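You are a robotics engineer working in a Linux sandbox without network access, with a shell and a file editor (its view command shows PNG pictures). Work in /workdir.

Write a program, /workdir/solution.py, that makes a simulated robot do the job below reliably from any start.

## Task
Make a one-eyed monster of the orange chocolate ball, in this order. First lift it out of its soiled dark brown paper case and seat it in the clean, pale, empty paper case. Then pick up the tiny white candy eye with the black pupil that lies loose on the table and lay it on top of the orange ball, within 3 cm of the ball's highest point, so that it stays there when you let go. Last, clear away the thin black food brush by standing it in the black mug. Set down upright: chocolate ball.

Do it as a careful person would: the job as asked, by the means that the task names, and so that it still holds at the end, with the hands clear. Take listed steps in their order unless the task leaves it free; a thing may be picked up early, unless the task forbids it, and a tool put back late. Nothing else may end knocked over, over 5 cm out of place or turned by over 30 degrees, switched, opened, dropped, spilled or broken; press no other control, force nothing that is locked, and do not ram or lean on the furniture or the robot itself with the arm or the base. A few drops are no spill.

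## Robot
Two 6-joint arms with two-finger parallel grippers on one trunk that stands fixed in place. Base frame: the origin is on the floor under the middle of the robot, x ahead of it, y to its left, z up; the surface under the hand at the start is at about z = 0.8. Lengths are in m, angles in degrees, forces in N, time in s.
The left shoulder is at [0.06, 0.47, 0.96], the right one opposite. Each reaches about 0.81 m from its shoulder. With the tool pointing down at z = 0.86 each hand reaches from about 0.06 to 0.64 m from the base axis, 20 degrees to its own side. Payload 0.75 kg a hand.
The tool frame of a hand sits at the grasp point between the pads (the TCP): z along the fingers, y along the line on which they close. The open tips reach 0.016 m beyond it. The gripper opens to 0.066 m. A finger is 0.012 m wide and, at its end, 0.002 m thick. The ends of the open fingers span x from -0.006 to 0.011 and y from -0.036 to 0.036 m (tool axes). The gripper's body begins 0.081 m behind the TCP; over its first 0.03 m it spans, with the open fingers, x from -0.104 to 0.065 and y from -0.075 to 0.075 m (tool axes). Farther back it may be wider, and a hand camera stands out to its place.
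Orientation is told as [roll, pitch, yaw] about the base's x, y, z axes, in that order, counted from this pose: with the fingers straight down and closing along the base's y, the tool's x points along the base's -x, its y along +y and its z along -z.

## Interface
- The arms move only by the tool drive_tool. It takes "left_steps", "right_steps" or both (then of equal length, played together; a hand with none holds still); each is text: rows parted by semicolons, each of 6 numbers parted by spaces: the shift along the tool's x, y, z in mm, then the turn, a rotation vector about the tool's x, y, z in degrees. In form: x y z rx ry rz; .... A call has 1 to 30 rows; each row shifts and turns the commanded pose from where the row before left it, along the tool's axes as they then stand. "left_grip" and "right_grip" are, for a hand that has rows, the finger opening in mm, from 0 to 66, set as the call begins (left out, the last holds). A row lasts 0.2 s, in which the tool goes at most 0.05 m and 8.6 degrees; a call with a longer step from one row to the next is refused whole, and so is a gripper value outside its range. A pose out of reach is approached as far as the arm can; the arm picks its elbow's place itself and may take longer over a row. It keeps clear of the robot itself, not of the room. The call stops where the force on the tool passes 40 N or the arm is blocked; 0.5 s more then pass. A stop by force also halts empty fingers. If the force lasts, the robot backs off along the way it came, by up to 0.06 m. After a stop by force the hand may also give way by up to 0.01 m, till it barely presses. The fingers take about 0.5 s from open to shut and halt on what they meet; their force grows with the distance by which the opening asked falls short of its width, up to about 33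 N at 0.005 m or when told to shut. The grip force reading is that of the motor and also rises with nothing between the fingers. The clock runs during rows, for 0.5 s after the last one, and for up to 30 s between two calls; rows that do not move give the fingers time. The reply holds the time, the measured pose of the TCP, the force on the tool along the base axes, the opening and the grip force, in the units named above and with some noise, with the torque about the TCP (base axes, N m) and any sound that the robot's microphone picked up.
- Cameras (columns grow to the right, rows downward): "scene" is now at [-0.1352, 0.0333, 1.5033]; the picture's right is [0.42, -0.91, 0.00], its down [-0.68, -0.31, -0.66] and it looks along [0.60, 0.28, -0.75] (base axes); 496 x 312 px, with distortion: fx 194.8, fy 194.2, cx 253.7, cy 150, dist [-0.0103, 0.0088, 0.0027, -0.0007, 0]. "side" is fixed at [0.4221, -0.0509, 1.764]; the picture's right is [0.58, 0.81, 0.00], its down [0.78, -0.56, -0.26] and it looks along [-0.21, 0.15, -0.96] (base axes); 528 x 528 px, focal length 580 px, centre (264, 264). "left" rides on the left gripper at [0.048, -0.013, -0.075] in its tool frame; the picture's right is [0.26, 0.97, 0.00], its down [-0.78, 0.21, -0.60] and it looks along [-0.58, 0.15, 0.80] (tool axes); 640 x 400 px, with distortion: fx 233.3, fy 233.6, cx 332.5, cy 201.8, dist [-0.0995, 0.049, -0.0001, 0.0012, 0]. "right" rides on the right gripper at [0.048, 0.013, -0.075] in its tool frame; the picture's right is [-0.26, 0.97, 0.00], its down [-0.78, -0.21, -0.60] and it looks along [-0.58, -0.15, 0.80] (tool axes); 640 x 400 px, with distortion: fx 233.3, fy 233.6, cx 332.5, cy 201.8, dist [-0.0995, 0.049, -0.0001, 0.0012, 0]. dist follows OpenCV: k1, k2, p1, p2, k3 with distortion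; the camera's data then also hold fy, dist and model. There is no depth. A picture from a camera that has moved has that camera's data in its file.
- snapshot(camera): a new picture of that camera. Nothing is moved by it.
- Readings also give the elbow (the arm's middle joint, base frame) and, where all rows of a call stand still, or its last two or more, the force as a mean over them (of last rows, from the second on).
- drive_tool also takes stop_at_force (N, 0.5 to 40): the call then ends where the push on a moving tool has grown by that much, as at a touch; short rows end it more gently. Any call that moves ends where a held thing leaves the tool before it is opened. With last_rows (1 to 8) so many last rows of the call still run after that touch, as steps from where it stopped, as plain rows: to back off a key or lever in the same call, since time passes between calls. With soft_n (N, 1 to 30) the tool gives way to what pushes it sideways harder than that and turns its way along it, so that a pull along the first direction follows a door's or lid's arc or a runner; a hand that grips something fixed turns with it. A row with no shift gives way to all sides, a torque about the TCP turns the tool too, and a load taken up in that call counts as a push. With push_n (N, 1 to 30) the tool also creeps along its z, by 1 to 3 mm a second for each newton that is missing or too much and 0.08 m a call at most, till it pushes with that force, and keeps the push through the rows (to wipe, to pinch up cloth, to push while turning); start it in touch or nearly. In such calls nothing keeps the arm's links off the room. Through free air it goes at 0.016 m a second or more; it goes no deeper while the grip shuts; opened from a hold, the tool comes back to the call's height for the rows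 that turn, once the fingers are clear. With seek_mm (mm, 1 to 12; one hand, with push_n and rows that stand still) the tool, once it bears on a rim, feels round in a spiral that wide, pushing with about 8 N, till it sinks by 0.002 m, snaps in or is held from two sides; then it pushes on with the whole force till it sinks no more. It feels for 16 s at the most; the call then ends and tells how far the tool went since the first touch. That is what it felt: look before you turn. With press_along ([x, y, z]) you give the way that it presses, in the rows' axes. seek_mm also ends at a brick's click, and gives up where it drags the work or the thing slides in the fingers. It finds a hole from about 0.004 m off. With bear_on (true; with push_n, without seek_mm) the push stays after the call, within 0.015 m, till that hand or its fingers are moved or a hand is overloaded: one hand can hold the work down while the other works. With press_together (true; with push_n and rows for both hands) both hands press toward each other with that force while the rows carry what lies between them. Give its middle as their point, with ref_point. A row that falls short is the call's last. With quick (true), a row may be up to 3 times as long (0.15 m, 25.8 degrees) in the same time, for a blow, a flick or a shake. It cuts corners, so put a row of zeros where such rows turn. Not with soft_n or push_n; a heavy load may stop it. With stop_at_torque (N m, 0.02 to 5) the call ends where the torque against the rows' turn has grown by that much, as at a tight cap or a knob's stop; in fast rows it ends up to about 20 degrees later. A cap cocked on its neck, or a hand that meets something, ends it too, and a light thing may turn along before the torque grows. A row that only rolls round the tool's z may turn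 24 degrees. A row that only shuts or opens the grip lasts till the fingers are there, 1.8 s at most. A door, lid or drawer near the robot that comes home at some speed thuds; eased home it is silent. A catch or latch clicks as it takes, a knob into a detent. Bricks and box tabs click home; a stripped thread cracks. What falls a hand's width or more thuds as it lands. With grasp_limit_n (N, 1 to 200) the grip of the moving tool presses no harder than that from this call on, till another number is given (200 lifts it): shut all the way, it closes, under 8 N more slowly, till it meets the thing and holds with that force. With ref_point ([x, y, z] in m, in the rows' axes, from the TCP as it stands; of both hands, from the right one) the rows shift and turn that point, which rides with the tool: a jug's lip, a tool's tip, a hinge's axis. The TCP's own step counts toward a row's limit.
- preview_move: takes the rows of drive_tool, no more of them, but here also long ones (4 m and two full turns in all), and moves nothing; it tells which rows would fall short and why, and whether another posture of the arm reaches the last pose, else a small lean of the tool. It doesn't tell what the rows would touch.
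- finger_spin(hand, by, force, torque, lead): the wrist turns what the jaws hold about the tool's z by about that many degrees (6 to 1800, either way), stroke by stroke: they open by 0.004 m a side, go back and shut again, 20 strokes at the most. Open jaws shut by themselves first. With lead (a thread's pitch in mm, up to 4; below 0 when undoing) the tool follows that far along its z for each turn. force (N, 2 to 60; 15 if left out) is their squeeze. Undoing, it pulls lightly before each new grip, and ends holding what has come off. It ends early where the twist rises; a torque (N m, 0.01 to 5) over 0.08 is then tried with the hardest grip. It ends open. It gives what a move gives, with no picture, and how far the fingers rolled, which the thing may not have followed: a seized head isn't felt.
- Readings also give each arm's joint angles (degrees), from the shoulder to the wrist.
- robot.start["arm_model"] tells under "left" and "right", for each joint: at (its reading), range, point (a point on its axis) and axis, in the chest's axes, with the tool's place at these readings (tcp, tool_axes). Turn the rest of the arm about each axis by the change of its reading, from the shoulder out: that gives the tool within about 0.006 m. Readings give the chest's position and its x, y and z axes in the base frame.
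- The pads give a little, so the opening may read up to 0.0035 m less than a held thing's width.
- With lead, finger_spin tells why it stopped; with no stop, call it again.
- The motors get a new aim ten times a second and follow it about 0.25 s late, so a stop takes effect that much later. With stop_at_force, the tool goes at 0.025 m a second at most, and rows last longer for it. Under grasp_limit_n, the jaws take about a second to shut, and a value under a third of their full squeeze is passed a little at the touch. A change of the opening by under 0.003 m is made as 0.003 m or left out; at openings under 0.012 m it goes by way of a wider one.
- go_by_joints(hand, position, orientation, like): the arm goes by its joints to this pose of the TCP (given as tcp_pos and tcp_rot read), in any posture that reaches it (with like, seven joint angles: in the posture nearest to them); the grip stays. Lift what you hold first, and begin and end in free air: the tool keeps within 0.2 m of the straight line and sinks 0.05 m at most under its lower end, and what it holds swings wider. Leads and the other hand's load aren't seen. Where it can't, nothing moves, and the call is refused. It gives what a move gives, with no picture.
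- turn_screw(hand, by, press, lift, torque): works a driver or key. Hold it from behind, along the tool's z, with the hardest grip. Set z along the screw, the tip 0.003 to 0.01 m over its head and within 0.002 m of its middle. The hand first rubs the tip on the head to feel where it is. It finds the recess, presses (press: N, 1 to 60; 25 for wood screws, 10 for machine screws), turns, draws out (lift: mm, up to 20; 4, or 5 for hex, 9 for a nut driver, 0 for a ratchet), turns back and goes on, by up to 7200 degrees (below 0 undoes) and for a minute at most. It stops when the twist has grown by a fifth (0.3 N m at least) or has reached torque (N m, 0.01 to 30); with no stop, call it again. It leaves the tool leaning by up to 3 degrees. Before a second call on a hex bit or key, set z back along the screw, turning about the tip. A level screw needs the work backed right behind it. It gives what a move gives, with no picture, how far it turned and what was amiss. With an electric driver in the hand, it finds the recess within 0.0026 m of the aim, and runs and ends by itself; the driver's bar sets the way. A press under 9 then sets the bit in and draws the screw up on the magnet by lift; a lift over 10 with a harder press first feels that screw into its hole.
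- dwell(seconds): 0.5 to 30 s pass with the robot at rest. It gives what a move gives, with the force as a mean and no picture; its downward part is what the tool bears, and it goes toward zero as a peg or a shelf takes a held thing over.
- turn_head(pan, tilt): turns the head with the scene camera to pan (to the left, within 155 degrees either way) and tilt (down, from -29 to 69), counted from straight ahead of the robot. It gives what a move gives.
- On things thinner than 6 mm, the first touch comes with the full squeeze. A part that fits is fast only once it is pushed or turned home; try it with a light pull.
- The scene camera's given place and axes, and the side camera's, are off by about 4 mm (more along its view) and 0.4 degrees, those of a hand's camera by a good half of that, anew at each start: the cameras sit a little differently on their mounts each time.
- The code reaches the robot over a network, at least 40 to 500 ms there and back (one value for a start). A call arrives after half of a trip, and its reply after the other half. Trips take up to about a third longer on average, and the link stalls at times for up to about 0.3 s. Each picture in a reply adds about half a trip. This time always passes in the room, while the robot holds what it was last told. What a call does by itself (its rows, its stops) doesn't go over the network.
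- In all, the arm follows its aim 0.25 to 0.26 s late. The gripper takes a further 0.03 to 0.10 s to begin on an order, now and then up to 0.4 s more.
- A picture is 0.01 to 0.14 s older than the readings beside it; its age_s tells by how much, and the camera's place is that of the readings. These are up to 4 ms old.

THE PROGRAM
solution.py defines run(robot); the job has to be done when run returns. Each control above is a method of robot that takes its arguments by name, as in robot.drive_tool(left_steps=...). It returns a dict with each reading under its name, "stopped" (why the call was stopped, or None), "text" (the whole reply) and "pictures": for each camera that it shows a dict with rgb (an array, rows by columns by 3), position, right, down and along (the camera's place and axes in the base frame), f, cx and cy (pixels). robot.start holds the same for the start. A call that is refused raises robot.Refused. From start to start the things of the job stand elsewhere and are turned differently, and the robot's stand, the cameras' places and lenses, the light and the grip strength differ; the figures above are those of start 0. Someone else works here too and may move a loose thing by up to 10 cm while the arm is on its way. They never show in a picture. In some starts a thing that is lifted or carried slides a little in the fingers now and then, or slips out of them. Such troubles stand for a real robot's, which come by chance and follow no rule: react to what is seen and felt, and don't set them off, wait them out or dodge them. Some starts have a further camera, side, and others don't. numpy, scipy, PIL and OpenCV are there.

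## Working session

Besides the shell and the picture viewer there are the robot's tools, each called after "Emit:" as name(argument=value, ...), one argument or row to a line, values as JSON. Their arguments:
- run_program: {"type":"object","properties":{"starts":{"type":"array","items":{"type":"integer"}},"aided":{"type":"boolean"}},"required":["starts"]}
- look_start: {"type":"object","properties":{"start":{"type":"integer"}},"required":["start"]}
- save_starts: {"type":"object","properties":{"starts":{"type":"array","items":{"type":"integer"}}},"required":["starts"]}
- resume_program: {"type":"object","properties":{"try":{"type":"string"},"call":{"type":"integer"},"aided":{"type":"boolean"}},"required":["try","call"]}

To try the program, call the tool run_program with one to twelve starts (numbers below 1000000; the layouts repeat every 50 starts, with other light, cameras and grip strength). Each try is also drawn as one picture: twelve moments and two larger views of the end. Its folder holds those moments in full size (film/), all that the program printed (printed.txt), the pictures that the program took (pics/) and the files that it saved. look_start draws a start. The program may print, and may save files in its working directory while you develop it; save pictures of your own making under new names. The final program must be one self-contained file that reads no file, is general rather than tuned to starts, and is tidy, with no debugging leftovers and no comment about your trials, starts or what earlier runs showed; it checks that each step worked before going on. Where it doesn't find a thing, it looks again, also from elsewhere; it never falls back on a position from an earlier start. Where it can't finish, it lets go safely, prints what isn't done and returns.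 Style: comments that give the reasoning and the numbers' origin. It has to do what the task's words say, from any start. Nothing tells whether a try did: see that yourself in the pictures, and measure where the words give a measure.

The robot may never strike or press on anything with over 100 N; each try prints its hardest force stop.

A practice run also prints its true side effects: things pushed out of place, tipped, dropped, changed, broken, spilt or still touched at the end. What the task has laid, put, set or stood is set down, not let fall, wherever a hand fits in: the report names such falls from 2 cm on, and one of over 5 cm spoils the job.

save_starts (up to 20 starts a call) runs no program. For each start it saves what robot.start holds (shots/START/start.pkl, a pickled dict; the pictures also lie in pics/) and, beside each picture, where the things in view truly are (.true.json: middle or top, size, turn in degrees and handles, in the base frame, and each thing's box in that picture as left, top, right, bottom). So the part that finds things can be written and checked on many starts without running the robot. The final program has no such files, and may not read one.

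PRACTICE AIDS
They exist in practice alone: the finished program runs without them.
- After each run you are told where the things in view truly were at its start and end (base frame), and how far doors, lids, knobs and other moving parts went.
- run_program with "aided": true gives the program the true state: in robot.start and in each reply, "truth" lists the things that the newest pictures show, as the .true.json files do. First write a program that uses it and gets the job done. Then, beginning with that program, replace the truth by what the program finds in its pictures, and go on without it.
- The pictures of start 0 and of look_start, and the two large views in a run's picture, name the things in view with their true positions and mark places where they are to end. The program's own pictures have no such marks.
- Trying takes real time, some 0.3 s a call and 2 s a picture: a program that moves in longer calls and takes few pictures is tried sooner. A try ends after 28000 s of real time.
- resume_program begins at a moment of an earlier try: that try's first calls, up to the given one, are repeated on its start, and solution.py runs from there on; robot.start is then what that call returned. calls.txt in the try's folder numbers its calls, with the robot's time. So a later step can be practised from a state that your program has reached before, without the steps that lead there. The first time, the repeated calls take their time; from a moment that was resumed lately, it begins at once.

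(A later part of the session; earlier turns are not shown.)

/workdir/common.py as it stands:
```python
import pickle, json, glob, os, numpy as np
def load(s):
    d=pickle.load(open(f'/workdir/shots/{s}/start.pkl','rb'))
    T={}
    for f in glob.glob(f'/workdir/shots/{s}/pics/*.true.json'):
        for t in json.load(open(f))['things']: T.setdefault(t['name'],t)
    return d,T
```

View /workdir/pics/m0.png

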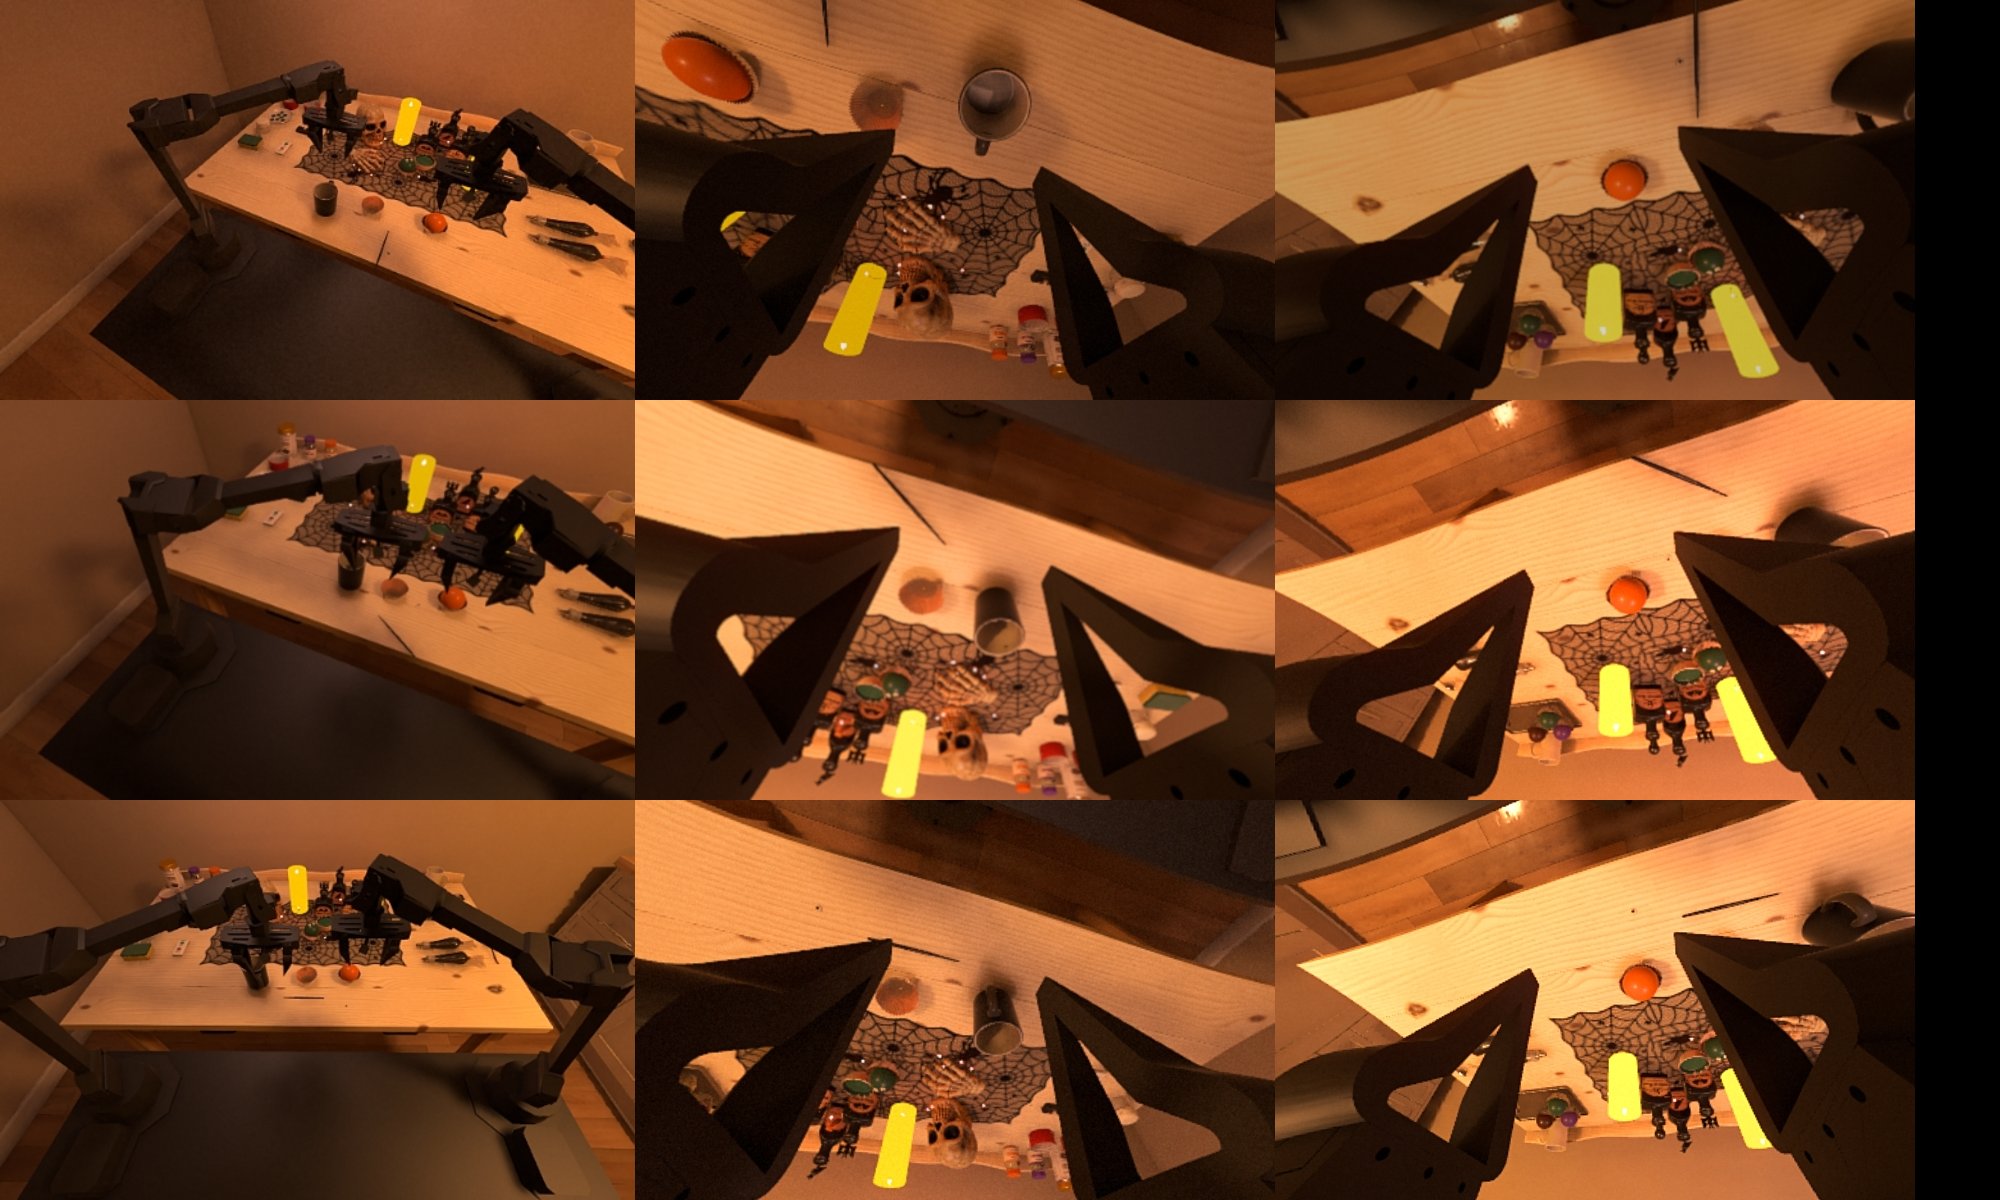

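View /workdir/pics/m1.png

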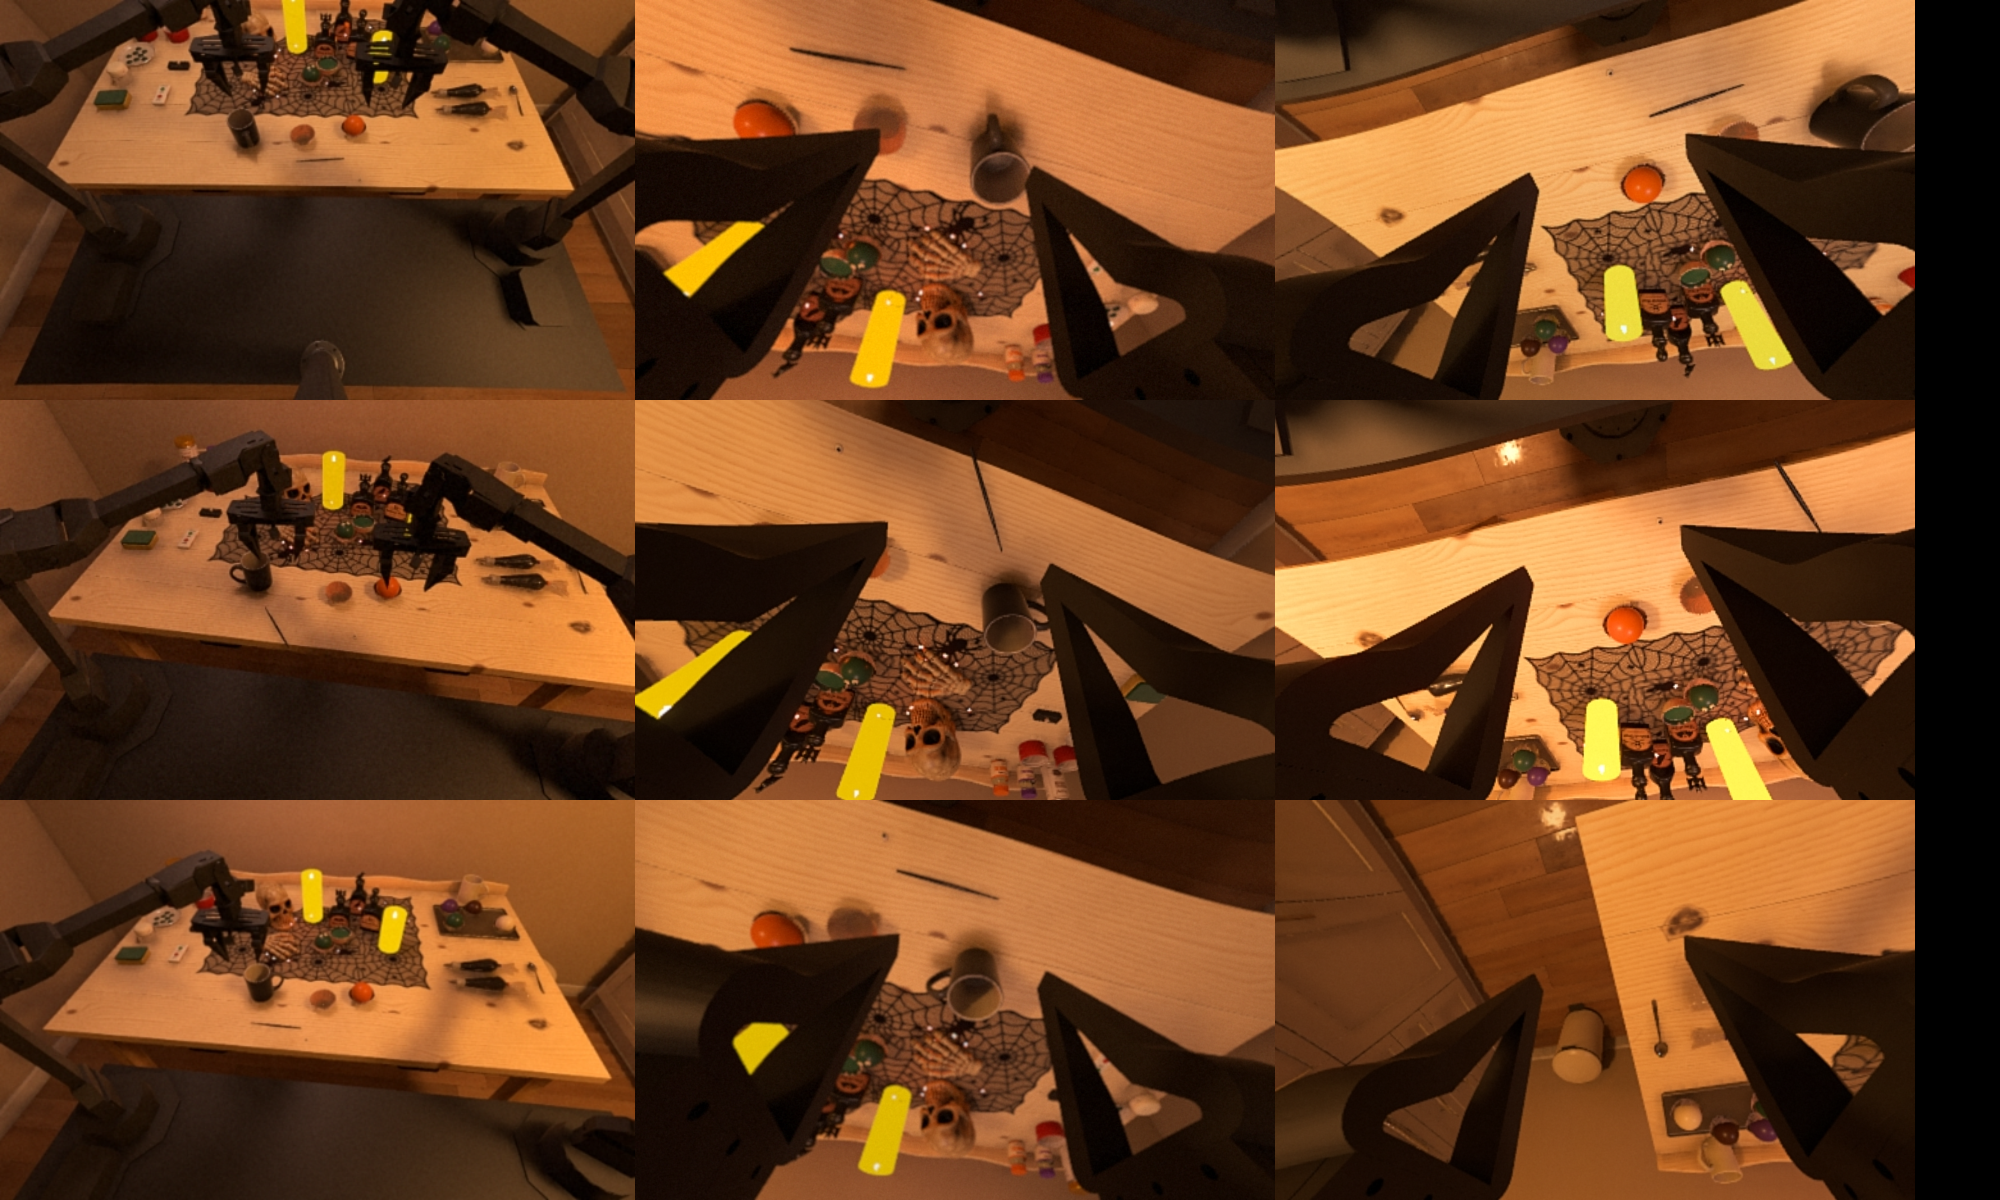

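```bash
cd /workdir; python3 -c "
from common import *
for s in range(40):
    d,T=load(s)
    g=lambda n:(T[n]['centre'][:2] if n in T else None)
    print(s,'side' in d['pictures'],d['left_tcp_pos'],d['right_tcp_pos'],d['right_tcp_rot'],'B',g('chocolate bomb'),'C',g('paper case'),'E',g('candy eye'),'Br',g('food brush'),T.get('food brush',{}).get('yaw'),'M',g('mug'),T['mug']['foot_top_z'])
"
```

```text
0 True [0.3438, 0.2388, 1.0815] [0.2775, -0.0847, 1.0811] [-0.6, 0.3, 0.1] B [0.43, -0.09] C [0.421, 0.115] E [0.28, 0.016] Br [0.287, 0.038] -180.0 M [0.373, 0.266] [0.8, 0.895]
1 True [0.2697, 0.1068, 1.0814] [0.2792, -0.079, 1.0806] [-0.6, 0.4, 0.1] B [0.48, -0.09] C [0.458, 0.07] E [0.445, -0.008] Br [0.322, 0.027] -125.0 M [0.464, 0.215] [0.8, 0.895]
2 True [0.2613, 0.1262, 1.0817] [0.2733, -0.096, 1.1028] [-0.5, 0.4, 0.1] B [0.48, -0.09] C [0.472, 0.062] E [0.359, -0.075] Br [0.388, 0.076] -91.0 M [0.443, 0.227] [0.8, 0.895]
3 True [0.3113, 0.1687, 1.0814] [0.2616, -0.1245, 1.1047] [-0.4, 0.2, 0.0] B [0.43, -0.09] C [0.397, 0.07] E [0.249, -0.105] Br [0.318, 0.017] -85.0 M [0.38, 0.238] [0.8, 0.895]
4 True [0.3164, 0.1592, 1.0809] [0.278, -0.0839, 1.0808] [-0.7, 0.2, 0.0] B [0.48, -0.09] C [0.449, 0.045] E [0.323, -0.011] Br [0.33, 0.2] -142.0 M [0.468, 0.299] [0.8, 0.895]
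5 True [0.2622, 0.1243, 1.0806] [0.2749, -0.0924, 1.0815] [-0.5, 0.3, 0.1] B [0.43, -0.09] C [0.424, 0.089] E [0.278, -0.086] Br [0.281, 0.181] -78.0 M [0.421, 0.244] [0.8, 0.895]
6 True [0.341, 0.243, 1.0821] [0.3761, -0.6528, 1.0686] [1.1, 1.8, -0.1] B [0.48, -0.04] C [0.448, 0.076] E [0.316, 0.109] Br [0.354, 0.205] -91.0 M [0.478, 0.257] [0.8, 0.895]
7 True [0.2621, 0.1249, 1.0809] [0.2791, -0.0804, 1.0805] [-0.6, 0.3, 0.1] B [0.43, -0.09] C [0.395, 0.032] E [0.281, 0.002] Br [0.269, 0.118] 59.0 M [0.424, 0.298] [0.8, 0.895]
8 True [0.2714, 0.103, 1.0807] [0.3498, -0.2295, 1.0823] [-0.4, 0.4, 0.1] B [0.43, -0.14] C [0.397, -0.017] E [0.299, -0.144] Br [0.287, -0.022] -106.0 M [0.403, 0.171] [0.8, 0.895]
9 True [0.2647, 0.1196, 1.0808] [0.2664, -0.1148, 1.0813] [-0.5, 0.3, 0.1] B [0.43, -0.09] C [0.407, 0.074] E [0.244, -0.076] Br [0.293, 0.12] -127.0 M [0.331, 0.291] [0.8, 0.895]
10 True [0.3439, 0.2387, 1.0817] [0.2746, -0.093, 1.0803] [-0.6, 0.3, 0.1] B [0.43, -0.09] C [0.427, 0.068] E [0.273, 0.009] Br [0.269, 0.141] 131.0 M [0.356, 0.293] [0.8, 0.895]
11 True [0.2793, 0.2189, 1.1254] [0.2863, -0.0476, 1.0802] [-0.6, 0.3, 0.1] B [0.48, -0.04] C [0.439, 0.071] E None Br [0.349, 0.226] 48.0 M [0.484, 0.306] [0.8, 0.895]
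12 True [0.2636, 0.1209, 1.1178] [0.2741, -0.095, 1.0812] [-0.5, 0.3, 0.1] B [0.48, -0.09] C [0.469, 0.039] E None Br [0.325, 0.119] -102.0 M [0.454, 0.261] [0.8, 0.895]
13 True [0.2689, 0.1093, 1.0815] [0.3233, -0.7226, 1.0694] [1.4, 1.5, -0.1] B [0.48, -0.09] C [0.476, 0.03] E [0.303, -0.085] Br [0.334, 0.063] -120.0 M [0.467, 0.153] [0.8, 0.895]
14 True [0.2664, 0.1165, 1.0809] [0.309, -0.1741, 1.1332] [-0.5, 0.4, 0.0] B [0.43, -0.14] C [0.409, 0.007] E [0.293, -0.171] Br [0.29, 0.135] 25.0 M [0.438, 0.169] [0.8, 0.895]
15 True [0.3146, 0.2765, 1.135] [0.282, -0.0665, 1.0798] [-0.7, 0.4, 0.0] B [0.43, -0.04] C [0.436, 0.088] E [0.344, 0.017] Br [0.353, 0.149] 100.0 M [0.418, 0.361] [0.8, 0.895]
16 True [0.3014, 0.1863, 1.0813] [0.2885, -0.0265, 1.0792] [-0.8, 0.4, 0.1] B [0.43, -0.04] C [0.415, 0.142] E [0.32, -0.005] Br [0.314, 0.122] -64.0 M [0.413, 0.336] [0.8, 0.895]
17 True [0.2757, 0.0912, 1.0811] [0.312, -0.1676, 1.0811] [-0.5, 0.4, 0.0] B [0.43, -0.14] C [0.42, 0.016] E [0.275, -0.122] Br [0.273, 0.024] 94.0 M [0.382, 0.179] [0.8, 0.895]
18 True [0.2709, 0.1041, 1.1106] [0.27, -0.1061, 1.0817] [-0.6, 0.3, 0.0] B [0.43, -0.14] C [0.391, 0.015] E [0.342, -0.075] Br [0.306, 0.136] -137.0 M [0.435, 0.216] [0.8, 0.895]
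19 True [0.316, 0.161, 1.0817] [0.2651, -0.1169, 1.0815] [-0.5, 0.4, 0.0] B [0.43, -0.09] C [0.42, 0.07] E [0.312, -0.129] Br [0.351, 0.138] 92.0 M [0.368, 0.29] [0.8, 0.895]
20 True [0.262, 0.1238, 1.0811] [0.3108, -0.1697, 1.1315] [-0.4, 0.3, 0.1] B [0.43, -0.14] C [0.404, 0.008] E [0.246, -0.134] Br [0.326, 0.054] -95.0 M [0.341, 0.227] [0.8, 0.895]
21 True [0.2887, 0.2058, 1.1418] [0.2837, -0.061, 1.0803] [-0.7, 0.3, 0.0] B [0.43, -0.04] C [0.318, 0.079] E [0.236, -0.033] Br [0.285, 0.17] -160.0 M [0.341, 0.322] [0.8, 0.895]
22 True [0.2732, 0.0975, 1.0807] [0.2742, -0.0966, 1.0805] [-0.7, 0.3, 0.0] B [0.48, -0.09] C [0.454, 0.053] E [0.36, -0.115] Br [0.351, 0.034] 84.0 M [0.447, 0.206] [0.8, 0.895]
23 True [0.3156, 0.1623, 1.081] [0.2736, -0.098, 1.0806] [-0.6, 0.3, 0.0] B [0.48, -0.04] C [0.49, 0.082] E None Br [0.364, 0.17] -17.0 M [0.445, 0.294] [0.8, 0.895]
24 True [0.273, 0.2255, 1.1413] [0.2843, -0.0591, 1.0804] [-0.5, 0.4, 0.2] B [0.43, -0.04] C [0.413, 0.13] E [0.313, 0.015] Br [0.284, 0.166] 117.0 M [0.396, 0.358] [0.8, 0.895]
25 True [0.3108, 0.1705, 1.1315] [0.2682, -0.109, 1.0813] [-0.5, 0.3, 0.0] B [0.43, -0.09] C [0.413, 0.068] E [0.33, -0.141] Br [0.293, 0.223] -96.0 M [0.387, 0.298] [0.8, 0.895]
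26 True [0.259, 0.1315, 1.1272] [0.2818, -0.0678, 1.0806] [-0.7, 0.3, 0.0] B [0.48, -0.04] C [0.448, 0.141] E [0.495, 0.036] Br [0.354, 0.094] 85.0 M [0.454, 0.277] [0.8, 0.895]
27 True [0.2767, 0.0869, 1.0809] [0.3136, -0.7323, 1.0715] [1.4, 1.4, 0.0] B [0.48, -0.14] C [0.48, 0.0] E [0.358, -0.151] Br [0.393, 0.047] 66.0 M [0.469, 0.219] [0.8, 0.895]
28 True [0.3171, 0.1585, 1.0811] [0.2796, -0.0766, 1.0804] [-0.7, 0.3, 0.0] B [0.48, -0.09] C [0.481, 0.066] E None Br [0.35, 0.113] -90.0 M [0.42, 0.216] [0.8, 0.895]
29 True [0.299, 0.19, 1.1084] [0.284, -0.0592, 1.0801] [-0.6, 0.3, 0.1] B [0.48, -0.09] C [0.453, 0.008] E [0.475, 0.103] Br [0.328, 0.147] 99.0 M [0.435, 0.228] [0.8, 0.895]
30 True [0.2709, 0.1034, 1.0805] [0.3172, -0.158, 1.0813] [-0.5, 0.4, 0.0] B [0.43, -0.09] C [0.401, 0.09] E [0.284, -0.066] Br [0.277, 0.038] -56.0 M [0.304, 0.211] [0.8, 0.895]
31 True [0.262, 0.1244, 1.0819] [0.2638, -0.1207, 1.0808] [-0.6, 0.3, 0.0] B [0.43, -0.14] C [0.408, 0.101] E [0.461, -0.073] Br [0.315, 0.003] 177.0 M [0.392, 0.231] [0.8, 0.895]
32 True [0.2974, 0.193, 1.1416] [0.28, -0.0738, 1.0804] [-0.6, 0.5, 0.1] B [0.43, -0.09] C [0.406, 0.058] E [0.282, -0.023] Br [0.324, 0.165] 161.0 M [0.414, 0.301] [0.8, 0.895]
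33 True [0.3163, 0.16, 1.081] [0.2722, -0.1006, 1.1065] [-0.5, 0.3, 0.0] B [0.43, -0.14] C [0.407, 0.055] E [0.274, -0.011] Br [0.266, 0.122] -54.0 M [0.411, 0.281] [0.8, 0.895]
34 True [0.2792, 0.0802, 1.1129] [0.2606, -0.1272, 1.0817] [-0.5, 0.3, 0.0] B [0.48, -0.14] C [0.452, 0.015] E [0.389, -0.142] Br [0.306, 0.055] -89.0 M [0.412, 0.246] [0.8, 0.895]
35 True [0.3037, 0.1825, 1.0814] [0.2826, -0.0641, 1.0797] [-0.7, 0.4, 0.0] B [0.43, -0.09] C [0.43, 0.05] E [0.287, 0.009] Br [0.312, 0.116] 144.0 M [0.388, 0.287] [0.8, 0.895]
36 True [0.2664, 0.1142, 1.0812] [0.2771, -0.0865, 1.111] [-0.6, 0.4, 0.2] B [0.48, -0.09] C [0.485, 0.096] E [0.325, -0.042] Br [0.376, 0.197] -125.0 M [0.48, 0.218] [0.8, 0.895]
37 True [0.3169, 0.159, 1.0809] [0.2805, -0.0739, 1.0807] [-0.6, 0.3, 0.1] B [0.43, -0.04] C [0.417, 0.065] E [0.262, 0.007] Br [0.267, 0.141] -66.0 M [0.414, 0.206] [0.8, 0.895]
38 True [0.3146, 0.163, 1.0809] [0.2849, -0.0563, 1.1009] [-0.7, 0.3, 0.1] B [0.43, -0.09] C [0.41, 0.101] E [0.284, -0.026] Br [0.295, 0.188] 21.0 M [0.43, 0.218] [0.8, 0.895]
39 True [0.3139, 0.1635, 1.0811] [0.2804, -0.0759, 1.1016] [-0.6, 0.3, 0.0] B [0.43, -0.09] C [0.416, 0.072] E [0.324, 0.035] Br [0.284, 0.093] 98.0 M [0.381, 0.316] [0.8, 0.895]
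```

```bash
cd /workdir; cat > solution.py <<'E'
import numpy as np, pickle, time
from scipy.spatial.transform import Rotation as Rot
R0=np.diag([-1.,1,-1])
def pose(r,h):
    return np.array(r[h+'_tcp_pos']), Rot.from_euler('xyz',r[h+'_tcp_rot'],degrees=True).as_matrix()@R0
def run(robot):
    log=[]
    r=robot.start
    T={t['name']:t for t in r['truth']} if isinstance(r['truth'],list) else r['truth']
    print(T.keys())
    h='right'
    p,R=pose(r,h)
    def rec(tag,r):
        log.append((tag,r))
        print(tag,r['t'],r[h+'_tcp_pos'],r[h+'_tcp_rot'],r[h+'_contact_force'],r[h+'_opening'],r[h+'_finger_force'],r['stopped'],list(r['pictures']))
    r=robot.drive_tool(right_steps='0 0 0 0 0 0'); rec('still',r); print(r['text'])
    r=robot.drive_tool(right_steps='0 0 0 0 0 0'); rec('still',r)
    r=robot.drive_tool(right_steps=';'.join(['-30 0 20 0 0 0']*5)); rec('go',r)
    for i in range(2):
        r=robot.drive_tool(right_steps='0 0 0 0 0 0'); rec('still',r)
    for d in ['0 1 0']*5+['0 -1 0']*5+['1 0 0']*4+['0 0 -2']*5:
        r=robot.drive_tool(right_steps=d+' 0 0 0'); rec(d,r)
    r=robot.snapshot(camera='right'); rec('snap',r); print(r['text'])
    for g in [40,20,0,66]:
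        r=robot.drive_tool(right_steps='0 0 0 0 0 0',right_grip=g); rec('grip%d'%g,r)
    r=robot.drive_tool(right_steps=';'.join(['0 0 20 0 0 0']*4)); rec('go',r)
    print(robot.preview_move(right_steps='0 0 -100 0 0 0;0 0 0 0 60 0'))
    r=robot.dwell(seconds=0.5); rec('dwell',r); print(r['text'])
    pickle.dump(log,open('log.pkl','wb'))
E
```

```text
(no output)
```

Emit:
run_program(
  starts=[0],
  aided=true,
)

```text
start 0: the program crashed; ended at 22 s after 25 calls; force stops 0; side effects: none; picture: runs/003_start0/film.png
truly, at the start (base frame, m): chocolate bomb middle [0.43, -0.09, 0.833], turned -90.0 degrees; paper case middle [0.421, 0.115, 0.814], turned 43.0 degrees; candy eye middle [0.28, 0.016, 0.802], turned 102.0 degrees; food brush middle [0.287, 0.038, 0.803], turned -180.0 degrees; mug middle [0.373, 0.266, 0.847], turned 5.0 degrees; soiled paper case middle [0.43, -0.09, 0.814], turned -90.0 degrees; skeleton hand ornament middle [0.648, 0.218, 0.821], turned -90.0 degrees; left eye of the bomb middle [0.655, 0.06, 0.866], turned -79.0 degrees; right eye of the bomb middle [0.663, 0.043, 0.866], turned -116.0 degrees; left table drawer middle [0.471, 0.37, 0.683], slid to 0.0 (shut 0.0, open 0.36); chocolate bomb with eyes middle [0.661, 0.053, 0.833], turned -90.0 degrees
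truly, at the end (base frame, m): chocolate bomb middle [0.43, -0.09, 0.833], turned -90.0 degrees; paper case middle [0.421, 0.115, 0.814], turned 43.0 degrees; candy eye middle [0.28, 0.016, 0.802], turned 102.0 degrees; food brush middle [0.287, 0.038, 0.803], turned -180.0 degrees; mug middle [0.373, 0.266, 0.847], turned 5.0 degrees; soiled paper case middle [0.43, -0.09, 0.814], turned -90.0 degrees; right eye of the bomb middle [0.663, 0.043, 0.866], turned -116.0 degrees; left eye of the bomb middle [0.655, 0.06, 0.866], turned -79.0 degrees; chocolate bomb with eyes middle [0.661, 0.053, 0.833], turned -90.0 degrees; short flameless candle middle [0.698, -0.188, 0.875], turned -50.0 degrees; paper case of the bomb with eyes middle [0.662, 0.05, 0.815], turned -70.0 degrees; small bowl middle [0.717, -0.006, 0.82], turned -90.0 degrees; right table drawer middle [0.471, -0.27, 0.683], slid to 0.0 (shut 0.0, open 0.36); round piping nozzle middle [0.522, -0.394, 0.814], turned -4.0 degrees; skull stopper middle [0.806, -0.122, 0.945], turned -108.0 degrees; bat stopper middle [0.809, 0.003, 0.934], turned -95.0 degrees
truly, parts that move: left table drawer slides from 0 (shut) to 360 (open) mm: 0 at the start, 0 to 0 on the way, 0 at the end; right table drawer slides from 0 (shut) to 360 (open) mm: 0 at the start, 0 to 0 on the way, 0 at the end
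2, -18.6, -8.8] 0.0661 0.1 None []
still 5.1 [0.4266, -0.0846, 0.9848] [-0.3, 0.1, 0.1] [-18.2, -18.5, -6.2] 0.0661 0.0 None []
0 1 0 6.0 [0.4267, -0.0846, 0.9848] [-0.3, 0.1, 0.0] [-6.8, -6.8, -0.3] 0.0661 0.1 None []
0 1 0 6.9 [0.4267, -0.0846, 0.9847] [-0.3, 0.1, 0.1] [-10.9, -12.4, -3.1] 0.0661 0.0 None []
0 1 0 7.8 [0.4274, -0.0832, 0.9839] [-0.3, 0.2, 0.1] [-19.4, -21.2, -8.3] 0.0661 0.0 None []
0 1 0 8.7 [0.4266, -0.0818, 0.9846] [-0.3, 0.2, 0.2] [-18.8, -21.0, -7.3] 0.0661 0.0 None []
0 1 0 9.5 [0.4264, -0.0815, 0.9847] [-0.3, 0.2, 0.2] [-15.0, -16.0, -5.4] 0.0661 0.0 None []
0 -1 0 10.4 [0.4262, -0.0814, 0.9848] [-0.3, 0.2, 0.2] [-2.5, -3.5, 2.7] 0.0661 0.2 None []
0 -1 0 11.3 [0.4262, -0.0814, 0.9846] [-0.3, 0.2, 0.2] [-4.0, -2.8, 2.6] 0.0661 0.1 None []
0 -1 0 12.2 [0.4262, -0.0815, 0.9844] [-0.3, 0.2, 0.2] [4.8, 5.1, 6.8] 0.0661 0.0 None []
0 -1 0 13.1 [0.4258, -0.0827, 0.9795] [-0.6, 0.5, 0.1] [8.1, 9.6, 6.2] 0.0661 0.1 None []
0 -1 0 14.0 [0.4263, -0.0836, 0.9793] [-0.7, 0.5, 0.1] [8.8, 9.5, 6.2] 0.0661 0.1 None []
1 0 0 14.9 [0.426, -0.0842, 0.9782] [-0.8, 0.6, 0.1] [10.6, 12.0, 5.9] 0.0661 0.1 None []
1 0 0 15.7 [0.4259, -0.0843, 0.9768] [-0.9, 0.8, 0.1] [12.4, 13.1, 6.6] 0.0661 0.0 None []
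1 0 0 16.6 [0.425, -0.0851, 0.9722] [-1.2, 1.1, 0.0] [15.2, 16.3, 6.7] 0.0661 0.0 None []
1 0 0 17.5 [0.424, -0.0858, 0.9689] [-1.5, 1.3, 0.0] [18.9, 19.8, 5.2] 0.0661 0.0 None []
0 0 -2 18.4 [0.4239, -0.0858, 0.9691] [-1.5, 1.3, 0.1] [-4.9, -6.0, -7.2] 0.0661 0.1 None []
0 0 -2 19.2 [0.4242, -0.0856, 0.9721] [-1.4, 1.2, 0.1] [-7.0, -7.4, -8.4] 0.0661 0.0 None []
0 0 -2 20.1 [0.4243, -0.0853, 0.9761] [-1.2, 1.1, 0.1] [-6.8, -8.1, -8.7] 0.0661 0.0 None []
0 0 -2 20.9 [0.4241, -0.0854, 0.9796] [-1.2, 1.1, 0.1] [-8.6, -9.3, -8.4] 0.0661 0.0 None []
0 0 -2 21.8 [0.424, -0.0854, 0.9809] [-1.2, 1.1, 0.1] [0.9, -1.1, -3.7] 0.0661 0.0 None []
Traceback (most recent call last):
  File "solution.py", line 23, in run
    r=robot.snapshot(camera='right'); rec('snap',r); print(r['text'])
                                      ~~~^^^^^^^^^^
  File "solution.py", line 15, in rec
    print(tag,r['t'],r[h+'_tcp_pos'],r[h+'_tcp_rot'],r[h+'_contact_force'],r[h+'_opening'],r[h+'_finger_force'],r['stopped'],list(r['pictures']))
              ~^^^^^
KeyError: 't'
```

```bash
cd /workdir; ls -R runs/003_start0 | head -40; head -40 runs/003_start0/printed.txt; cat runs/003_start0/calls.txt | head; cat runs/003_start0/pics/*right.json
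```

```text
runs/003_start0:
calls.txt
film
film.png
pics
printed.txt
solution.py

runs/003_start0/film:
00_0s.png
01_0s.png
02_5s.png
03_5s.png
04_10s.png
05_10s.png
06_16s.png
07_16s.png
08_21s.png
09_21s.png
10_22s.png
11_22s.png

runs/003_start0/pics:
000_left.json
000_left.png
000_right.json
000_right.png
000_scene.json
000_scene.png
000_side.json
000_side.png
029_right.json
029_right.png
dict_keys(['chocolate bomb', 'paper case', 'candy eye', 'food brush', 'mug', 'soiled paper case', 'skeleton hand ornament', 'left eye of the bomb', 'right eye of the bomb', 'left table drawer', 'chocolate bomb with eyes'])
still 0.8 [0.2777, -0.0847, 1.0811] [-0.6, 0.2, 0.1] [-1.2, -3.0, -1.7] 0.0661 0.0 None []
t: 0.8
left_tcp_pos: [0.3437, 0.2389, 1.0815]
left_tcp_rot: [0.5, 0.5, -0.1]
left_contact_force: [-0.6, -0.1, 1.6]
left_mean force: [0.5, -0.51, 0.88]
left_wrist_torque: [0.06, 0.16, 0.03]
left_opening: 0.0661
left_finger_force: 0.0
left_joint angles: [39.2, 1.8, 0.0, 83.7, 0.0, 95.1, 39.1]
left_elbow: [0.114, 0.4259, 1.2581]
right_tcp_pos: [0.2777, -0.0847, 1.0811]
right_tcp_rot: [-0.6, 0.2, 0.1]
right_contact_force: [-1.2, -3.0, -1.7]
right_mean force: [-1.04, -2.41, -2.26]
right_wrist_torque: [0.32, -0.07, -0.02]
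right_opening: 0.0661
right_finger_force: 0.0
right_joint angles: [60.6, 18.1, 0.0, 61.6, -0.1, 101.0, 60.4]
right_elbow: [0.1339, -0.3401, 1.2271]
right joints allow a turn about the tool's z of: [110.0, -230.0]
chest position: [-0.0, 0.0001, 0.9601]
chest axes: [[1.0, 0.0, 0.0], [0.0, 1.0, 0.0], [0.0, 0.0, 1.0]]
head pan, tilt: [24.9, 48.5]
still 1.7 [0.2777, -0.0847, 1.0811] [-0.6, 0.2, 0.1] [-1.9, -2.6, -2.3] 0.0661 0.0 None []
go 3.4 [0.4247, -0.0856, 0.9852] [-0.4, 0.2, 0.0] [-18.8, -19.3, -7.9] 0.0661 0.0 None []
still 4.2 [0.4265, -0.0846, 0.9848] [-0.3, 0.1, 0.1] [-19.2, -18.6, -8.8] 0.0661 0.1 None []
still 5.1 [0.4266, -0.0846, 0.9848] [-0.3, 0.1, 0.1] [-18.2, -18.5, -6.2] 0.0661 0.0 None []
0 1 0 6.0 [0.4267, -0.0846, 0.9848] [-0.3, 0.1, 0.0] [-6.8, -6.8, -0.3] 0.0661 0.1 None []
0 1 0 6.9 [0.4267, -0.0846, 0.9847] [-0.3, 0.1, 0.1] [-10.9, -12.4, -3.1] 0.0661 0.0 None []
0 1 0 7.8 [0.4274, -0.0832, 0.9839] [-0.3, 0.2, 0.1] [-19.4, -21.2, -8.3] 0.0661 0.0 None []
0 1 0 8.7 [0.4266, -0.0818, 0.9846] [-0.3, 0.2, 0.2] [-18.8, -21.0, -7.3] 0.0661 0.0 None []
0 1 0 9.5 [0.4264, -0.0815, 0.9847] [-0.3, 0.2, 0.2] [-15.0, -16.0, -5.4] 0.0661 0.0 None []
0 -1 0 10.4 [0.4262, -0.0814, 0.9848] [-0.3, 0.2, 0.2] [-2.5, -3.5, 2.7] 0.0661 0.2 None []
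0 -1 0 11.3 [0.4262, -0.0814, 0.9846] [-0.3, 0.2, 0.2] [-4.0, -2.8, 2.6] 0.0661 0.1 None []
0 -1 0 12.2 [0.4262, -0.0815, 0.9844] [-0.3, 0.2, 0.2] [4.8, 5.1, 6.8] 0.0661 0.0 None []
0 -1 0 13.1 [0.4258, -0.0827, 0.9795] [-0.6, 0.5, 0.1] [8.1, 9.6, 6.2] 0.0661 0.1 None []
0 -1 0 14.0 [0.4263, -0.0836, 0.9793] [-0.7, 0.5, 0.1] [8.8, 9.5, 6.2] 0.0661 0.1 None []
1 0 0 14.9 [0.426, -0.0842, 0.9782] [-0.8, 0.6, 0.1] [10.6, 12.0, 5.9] 0.0661 0.1 None []
1 0.8 s drive_tool
2 1.7 s drive_tool
3 3.4 s drive_tool
4 4.2 s drive_tool
5 5.1 s drive_tool
6 6.0 s drive_tool
7 6.9 s drive_tool
8 7.8 s drive_tool
9 8.7 s drive_tool
10 9.5 s drive_tool
{"position": [0.2293, -0.0717, 1.1557], "right": [0.2537, 0.9672, -0.0113], "down": [0.7794, -0.1976, 0.5946], "along": [0.5729, -0.1596, -0.804], "f": 233.3, "cx": 332.5, "cy": 201.8, "fy": 233.6, "dist": [-0.0995, 0.049, -0.0001, 0.0012, 0], "model": "radial", "age_s": 0.046}{"position": [0.3767, -0.0714, 1.0562], "right": [0.254, 0.9669, -0.0248], "down": [0.7876, -0.1919, 0.5856], "along": [0.5615, -0.1682, -0.8102], "f": 233.3, "cx": 332.5, "cy": 201.8, "fy": 233.6, "dist": [-0.0995, 0.049, -0.0001, 0.0012, 0], "model": "radial", "age_s": 0.023}
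```

```bash
cd /workdir; mkdir -p src; cat > src/kin0.py <<'E'
import numpy as np, pickle, time, cv2
from scipy.spatial.transform import Rotation as Rot
R0=np.diag([-1.,1,-1])
def rv(v): return Rot.from_rotvec(v).as_matrix()
def lg(R): return Rot.from_matrix(R).as_rotvec()
def pose(r,h):
    return np.array(r[h+'_tcp_pos'],float), Rot.from_euler('xyz',r[h+'_tcp_rot'],degrees=True).as_matrix()@R0
J6=[0,1,3,4,5,6]
class Kin:
    def __init__(s,start,h):
        m=start['arm_model'][h]
        s.q0=np.radians(np.array(m['at'])[J6]); s.rng=np.radians(np.array(m['range'])[J6])
        s.pt=np.array(m['point'])[J6]+start['chest position']
        s.ax=np.array(m['axis'])[J6]; s.ax/=np.linalg.norm(s.ax,axis=1)[:,None]
        s.p0=np.array(m['tcp'])+start['chest position']
        s.R0=Rot.from_matrix(np.array(m['tool_axes']).T).as_matrix()
    def fk(s,q,jac=False):
        R=np.eye(3); t=np.zeros(3); A=[];P=[]
        for i in range(6):
            A.append(R@s.ax[i]); P.append(R@s.pt[i]+t)
            Ri=rv(s.ax[i]*(q[i]-s.q0[i]))
            t=t+R@(s.pt[i]-Ri@s.pt[i]); R=R@Ri
        p=R@s.p0+t; R=R@s.R0
        if not jac: return p,R
        A=np.array(A);P=np.array(P)
        return p,R,np.vstack([np.cross(A,p-P).T,A.T])
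    def ik(s,p,R,q):
        q=np.array(q,float)
        for it in range(60):
            pp,RR,J=s.fk(q,True)
            e=np.r_[p-pp,lg(R@RR.T)]
            if np.abs(e).max()<1e-6: break
            dq=np.linalg.solve(J.T@J+1e-6*np.eye(6),J.T@e)
            q+=dq*min(1,0.3/np.abs(dq).max())
        return q,np.abs(e).max()
def orient(yaw,lean):
    return Rot.from_euler('z',yaw,degrees=True).as_matrix()@Rot.from_euler('y',-lean,degrees=True).as_matrix()@R0
class Arm:
    def __init__(s,robot,h,log):
        s.robot=robot;s.h=h;s.k=Kin(robot.start,h);s.r=robot.start
        s.pc,s.Rc=pose(s.r,h); s.log=log; s.qc=s.k.q0.copy()
    def qm(s):
        q=np.radians(np.array(s.r[s.h+'_joint angles'])[J6]); return q
    def go(s,p,R,grip=None,step=0.03,hold=1,tag='',**kw):
        p=np.array(p,float)
        n=int(max(1,np.ceil(np.linalg.norm(p-s.pc)/step),np.ceil(np.degrees(np.linalg.norm(lg(R@s.Rc.T)))/7)))
        w=lg(R@s.Rc.T); p0,Rb=s.pc,s.Rc; rows=[]
        for i in range(1,n+1):
            pi=p0+(p-p0)*i/n; Ri=rv(w*i/n)@Rb
            rows.append(np.r_[s.Rc.T@(pi-s.pc)*1000,np.degrees(lg(s.Rc.T@Ri))]); s.pc,s.Rc=pi,Ri
            s.qc,_=s.k.ik(pi,Ri,s.qc)
        rows+= [np.zeros(6)]*hold
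        a={s.h+'_steps':';'.join(' '.join('%.3f'%v for v in r) for r in rows)}
        if grip is not None: a[s.h+'_grip']=grip
        s.r=s.robot.drive_tool(**a,**kw)
        s.log.append(dict(kind='go',h=s.h,tag=tag,pc=s.pc,Rc=s.Rc,qc=s.qc.copy(),r=s.r))
        if s.r['stopped']: print('STOP',tag,s.r['stopped'])
        return s.r
    def snap(s,cam=None,tag=''):
        r=s.robot.snapshot(camera=cam or s.h)
        s.log.append(dict(kind='snap',h=s.h,tag=tag,cam=cam or s.h,pic=r['pictures'][cam or s.h],truth=r.get('truth'),r=s.r))
        return r
E
cat > src/exp1.py <<'E'
def run(robot):
    log=[]
    T={t['name']:t for t in robot.start['truth']}
    A=Arm(robot,'right',log); L=Arm(robot,'left',log)
    print(robot.preview_move(right_steps='0 0 -100 0 0 0;0 0 0 0 60 0'))
    print(robot.preview_move(right_steps='-400 0 0 0 0 0;0 0 0 0 0 0'))
    L.go([0.25,0.42,1.1],orient(0,0))
    def at(A,name,h,yaw,lean,dz=0):
        c=np.array(T[name]['centre'])+[0,0,dz]; R=orient(yaw,lean)
        A.go(c-R[:,2]*h,R,tag=name); return A.snap(tag=name+str(h))
    r=at(A,'chocolate bomb',0.15,45,30); print(r.keys(),r['text'])
    at(A,'chocolate bomb',0.10,45,30)
    at(A,'chocolate bomb',0.065,45,30)
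    at(A,'chocolate bomb',0.15,45,30)
    at(A,'paper case',0.15,55,35)
    at(A,'paper case',0.07,55,35)
    at(A,'paper case',0.15,55,35)
    at(A,'candy eye',0.15,60,10)
    at(A,'candy eye',0.08,60,10)
    at(A,'candy eye',0.045,60,10)
    for g in [40,20,0]:
        A.go(A.pc,A.Rc,grip=g,hold=3); A.snap(tag='g%d'%g)
    A.go(A.pc,A.Rc,grip=66,hold=3)
    at(A,'candy eye',0.15,60,10)
    # friction data
    rng=np.random.default_rng(0)
    q=A.qc.copy()
    for j in range(6):
        for d in [1,1,1,1,-1,-1,-1,-1,-1,-1,-1,-1,1,1,1,1]:
            q[j]+=np.radians(0.6)*d
            A.go(*A.k.fk(q),tag='fr%d'%j,hold=0)
    A.go([0.25,-0.35,1.05],orient(0,0))
    at(L,'mug',0.2,-35,10)
    at(L,'mug',0.2,-35,40)
    at(L,'food brush',0.15,-60,0)
    at(L,'food brush',0.08,-60,0)
    # the right camera looks at the left fingers
    L.go([0.30,0.03,1.0],orient(-90,0))
    A.go([0.30,-0.12,0.97],orient(90,60)); A.snap(tag='fingers')
    L.go([0.30,0.03,1.0],orient(-45,0)); A.snap(tag='fingers')
    L.go([0.30,0.03,1.0],orient(0,0)); A.snap(tag='fingers')
    pickle.dump(log,open('log.pkl','wb'))
E
cat src/kin0.py src/exp1.py > solution.py
```

```text
(no output)
```

Emit:
run_program(
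  starts=[0],
  aided=true,
)

```text
start 0: the program ran to its end; ended at 141 s after 144 calls; force stops 0; side effects: candy eye was dragged, not carried; picture: runs/004_start0/film.png
truly, at the start (base frame, m): chocolate bomb middle [0.43, -0.09, 0.833], turned -90.0 degrees; paper case middle [0.421, 0.115, 0.814], turned 43.0 degrees; candy eye middle [0.28, 0.016, 0.802], turned 102.0 degrees; food brush middle [0.287, 0.038, 0.803], turned -180.0 degrees; mug middle [0.373, 0.266, 0.847], turned 5.0 degrees; soiled paper case middle [0.43, -0.09, 0.814], turned -90.0 degrees; skeleton hand ornament middle [0.648, 0.218, 0.821], turned -90.0 degrees; left eye of the bomb middle [0.655, 0.06, 0.866], turned -79.0 degrees; right eye of the bomb middle [0.663, 0.043, 0.866], turned -116.0 degrees; left table drawer middle [0.471, 0.37, 0.683], slid to 0.0 (shut 0.0, open 0.36); chocolate bomb with eyes middle [0.661, 0.053, 0.833], turned -90.0 degrees
truly, at the end (base frame, m): chocolate bomb middle [0.43, -0.09, 0.833], turned -90.0 degrees; paper case middle [0.421, 0.115, 0.814], turned 43.0 degrees; candy eye middle [0.286, -0.06, 0.802], turned 105.0 degrees; food brush middle [0.287, 0.038, 0.803], turned -180.0 degrees; mug middle [0.373, 0.266, 0.847], turned 5.0 degrees; soiled paper case middle [0.43, -0.09, 0.814], turned -90.0 degrees; right table drawer middle [0.471, -0.27, 0.683], slid to 0.0 (shut 0.0, open 0.36); left eye of the bomb middle [0.655, 0.06, 0.866], turned -79.0 degrees; right eye of the bomb middle [0.663, 0.043, 0.866], turned -116.0 degrees; round piping nozzle middle [0.522, -0.394, 0.814], turned -4.0 degrees; chocolate bomb with eyes middle [0.661, 0.053, 0.833], turned -90.0 degrees; paper case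 of the bomb with eyes middle [0.662, 0.05, 0.815], turned -70.0 degrees; short flameless candle middle [0.698, -0.188, 0.875], turned -50.0 degrees; grass piping nozzle middle [0.601, -0.394, 0.814], turned -177.0 degrees; skeleton hand ornament middle [0.648, 0.218, 0.821], turned -90.0 degrees
truly, parts that move: left table drawer slides from 0 (shut) to 360 (open) mm: 0 at the start, 0 to 0 on the way, 0 at the end; right table drawer slides from 0 (shut) to 360 (open) mm: 0 at the start, 0 to 0 on the way, 0 at the end; remote off button slides from 0 (shut) to 2 (open) mm: -0 at the start, -0 to -0 on the way, -0 at the end; remote on button slides from 0 (shut) to 2 (open) mm: -0 at the start, -0 to -0 on the way, -0 at the end
: 16, 'foot_top_z': [0.862, 0.87]}, {'name': 'left table drawer', 'centre': [0.471, 0.37, 0.683], 'handles': [[0.256, 0.37, 0.708]], 'moves': 'slides', 'axis': [-1.0, 0.0, 0.0], 'now': 0.0, 'shut_open': [0.0, 0.36]}, {'name': 'chocolate bomb with eyes', 'centre': [0.661, 0.053, 0.833], 'size': [0.064, 0.064, 0.064], 'yaw': -90.0, 'tilt': 0, 'foot_top_z': [0.801, 0.866]}], 'pictures': {}}
{'stopped': None, 'text': 'right hand would fall short: row 1, 2 (row 1: the arm is stretched; short by 0.281 m and 0.0 degrees; no clear posture reaches the last pose from here)', 'right hand would fall short': 'row 1, 2 (row 1: the arm is stretched; short by 0.281 m and 0.0 degrees; no clear posture reaches the last pose from here)', 'truth': [{'name': 'chocolate bomb', 'centre': [0.43, -0.09, 0.833], 'size': [0.064, 0.064, 0.064], 'yaw': -90.0, 'tilt': 0, 'foot_top_z': [0.801, 0.865]}, {'name': 'paper case', 'centre': [0.421, 0.115, 0.814], 'size': [0.079, 0.079, 0.029], 'yaw': 43.0, 'tilt': 0, 'foot_top_z': [0.8, 0.829]}, {'name': 'candy eye', 'centre':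 [0.28, 0.016, 0.802], 'size': [0.011, 0.01, 0.004], 'yaw': 102.0, 'tilt': 0, 'foot_top_z': [0.8, 0.804]}, {'name': 'food brush', 'centre': [0.287, 0.038, 0.803], 'size': [0.153, 0.007, 0.006], 'yaw': -180.0, 'tilt': 0, 'foot_top_z': [0.8, 0.806]}, {'name': 'mug', 'centre': [0.373, 0.266, 0.847], 'size': [0.116, 0.078, 0.095], 'yaw': 5.0, 'tilt': 0, 'foot_top_z': [0.8, 0.895], 'handles': [[0.426, 0.271, 0.855]]}, {'name': 'soiled paper case', 'centre': [0.43, -0.09, 0.814], 'size': [0.079, 0.079, 0.029], 'yaw': -90.0, 'tilt': 0, 'foot_top_z': [0.8, 0.829]}, {'name': 'skeleton hand ornament', 'centre': [0.648, 0.218, 0.821], 'size': [0.175, 0.135, 0.041], 'yaw': -90.0, 'tilt': 0, 'foot_top_z': [0.8, 0.841]}, {'name': 'left eye of the bomb', 'centre': [0.655, 0.06, 0.866], 'size': [0.011, 0.01, 0.004], 'yaw': -79.0, 'tilt': 15, 'foot_top_z': [0.863, 0.87]}, {'name': 'right eye of the bomb', 'centre': [0.663, 0.043, 0.866], 'size': [0.011, 0.01, 0.004], 'yaw': -116.0, 'tilt': 16, 'foot_top_z': [0.862, 0.87]}, {'name': 'left table drawer', 'centre': [0.471, 0.37, 0.683], 'handles': [[0.256, 0.37, 0.708]], 'moves': 'slides', 'axis': [-1.0, 0.0, 0.0], 'now': 0.0, 'shut_open': [0.0, 0.36]}, {'name': 'chocolate bomb with eyes', 'centre': [0.661, 0.053, 0.833], 'size': [0.064, 0.064, 0.064], 'yaw': -90.0, 'tilt': 0, 'foot_top_z': [0.801, 0.866]}], 'pictures': {}}
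dict_keys(['stopped', 'text', 'taken', 'truth', 'pictures']) taken
```

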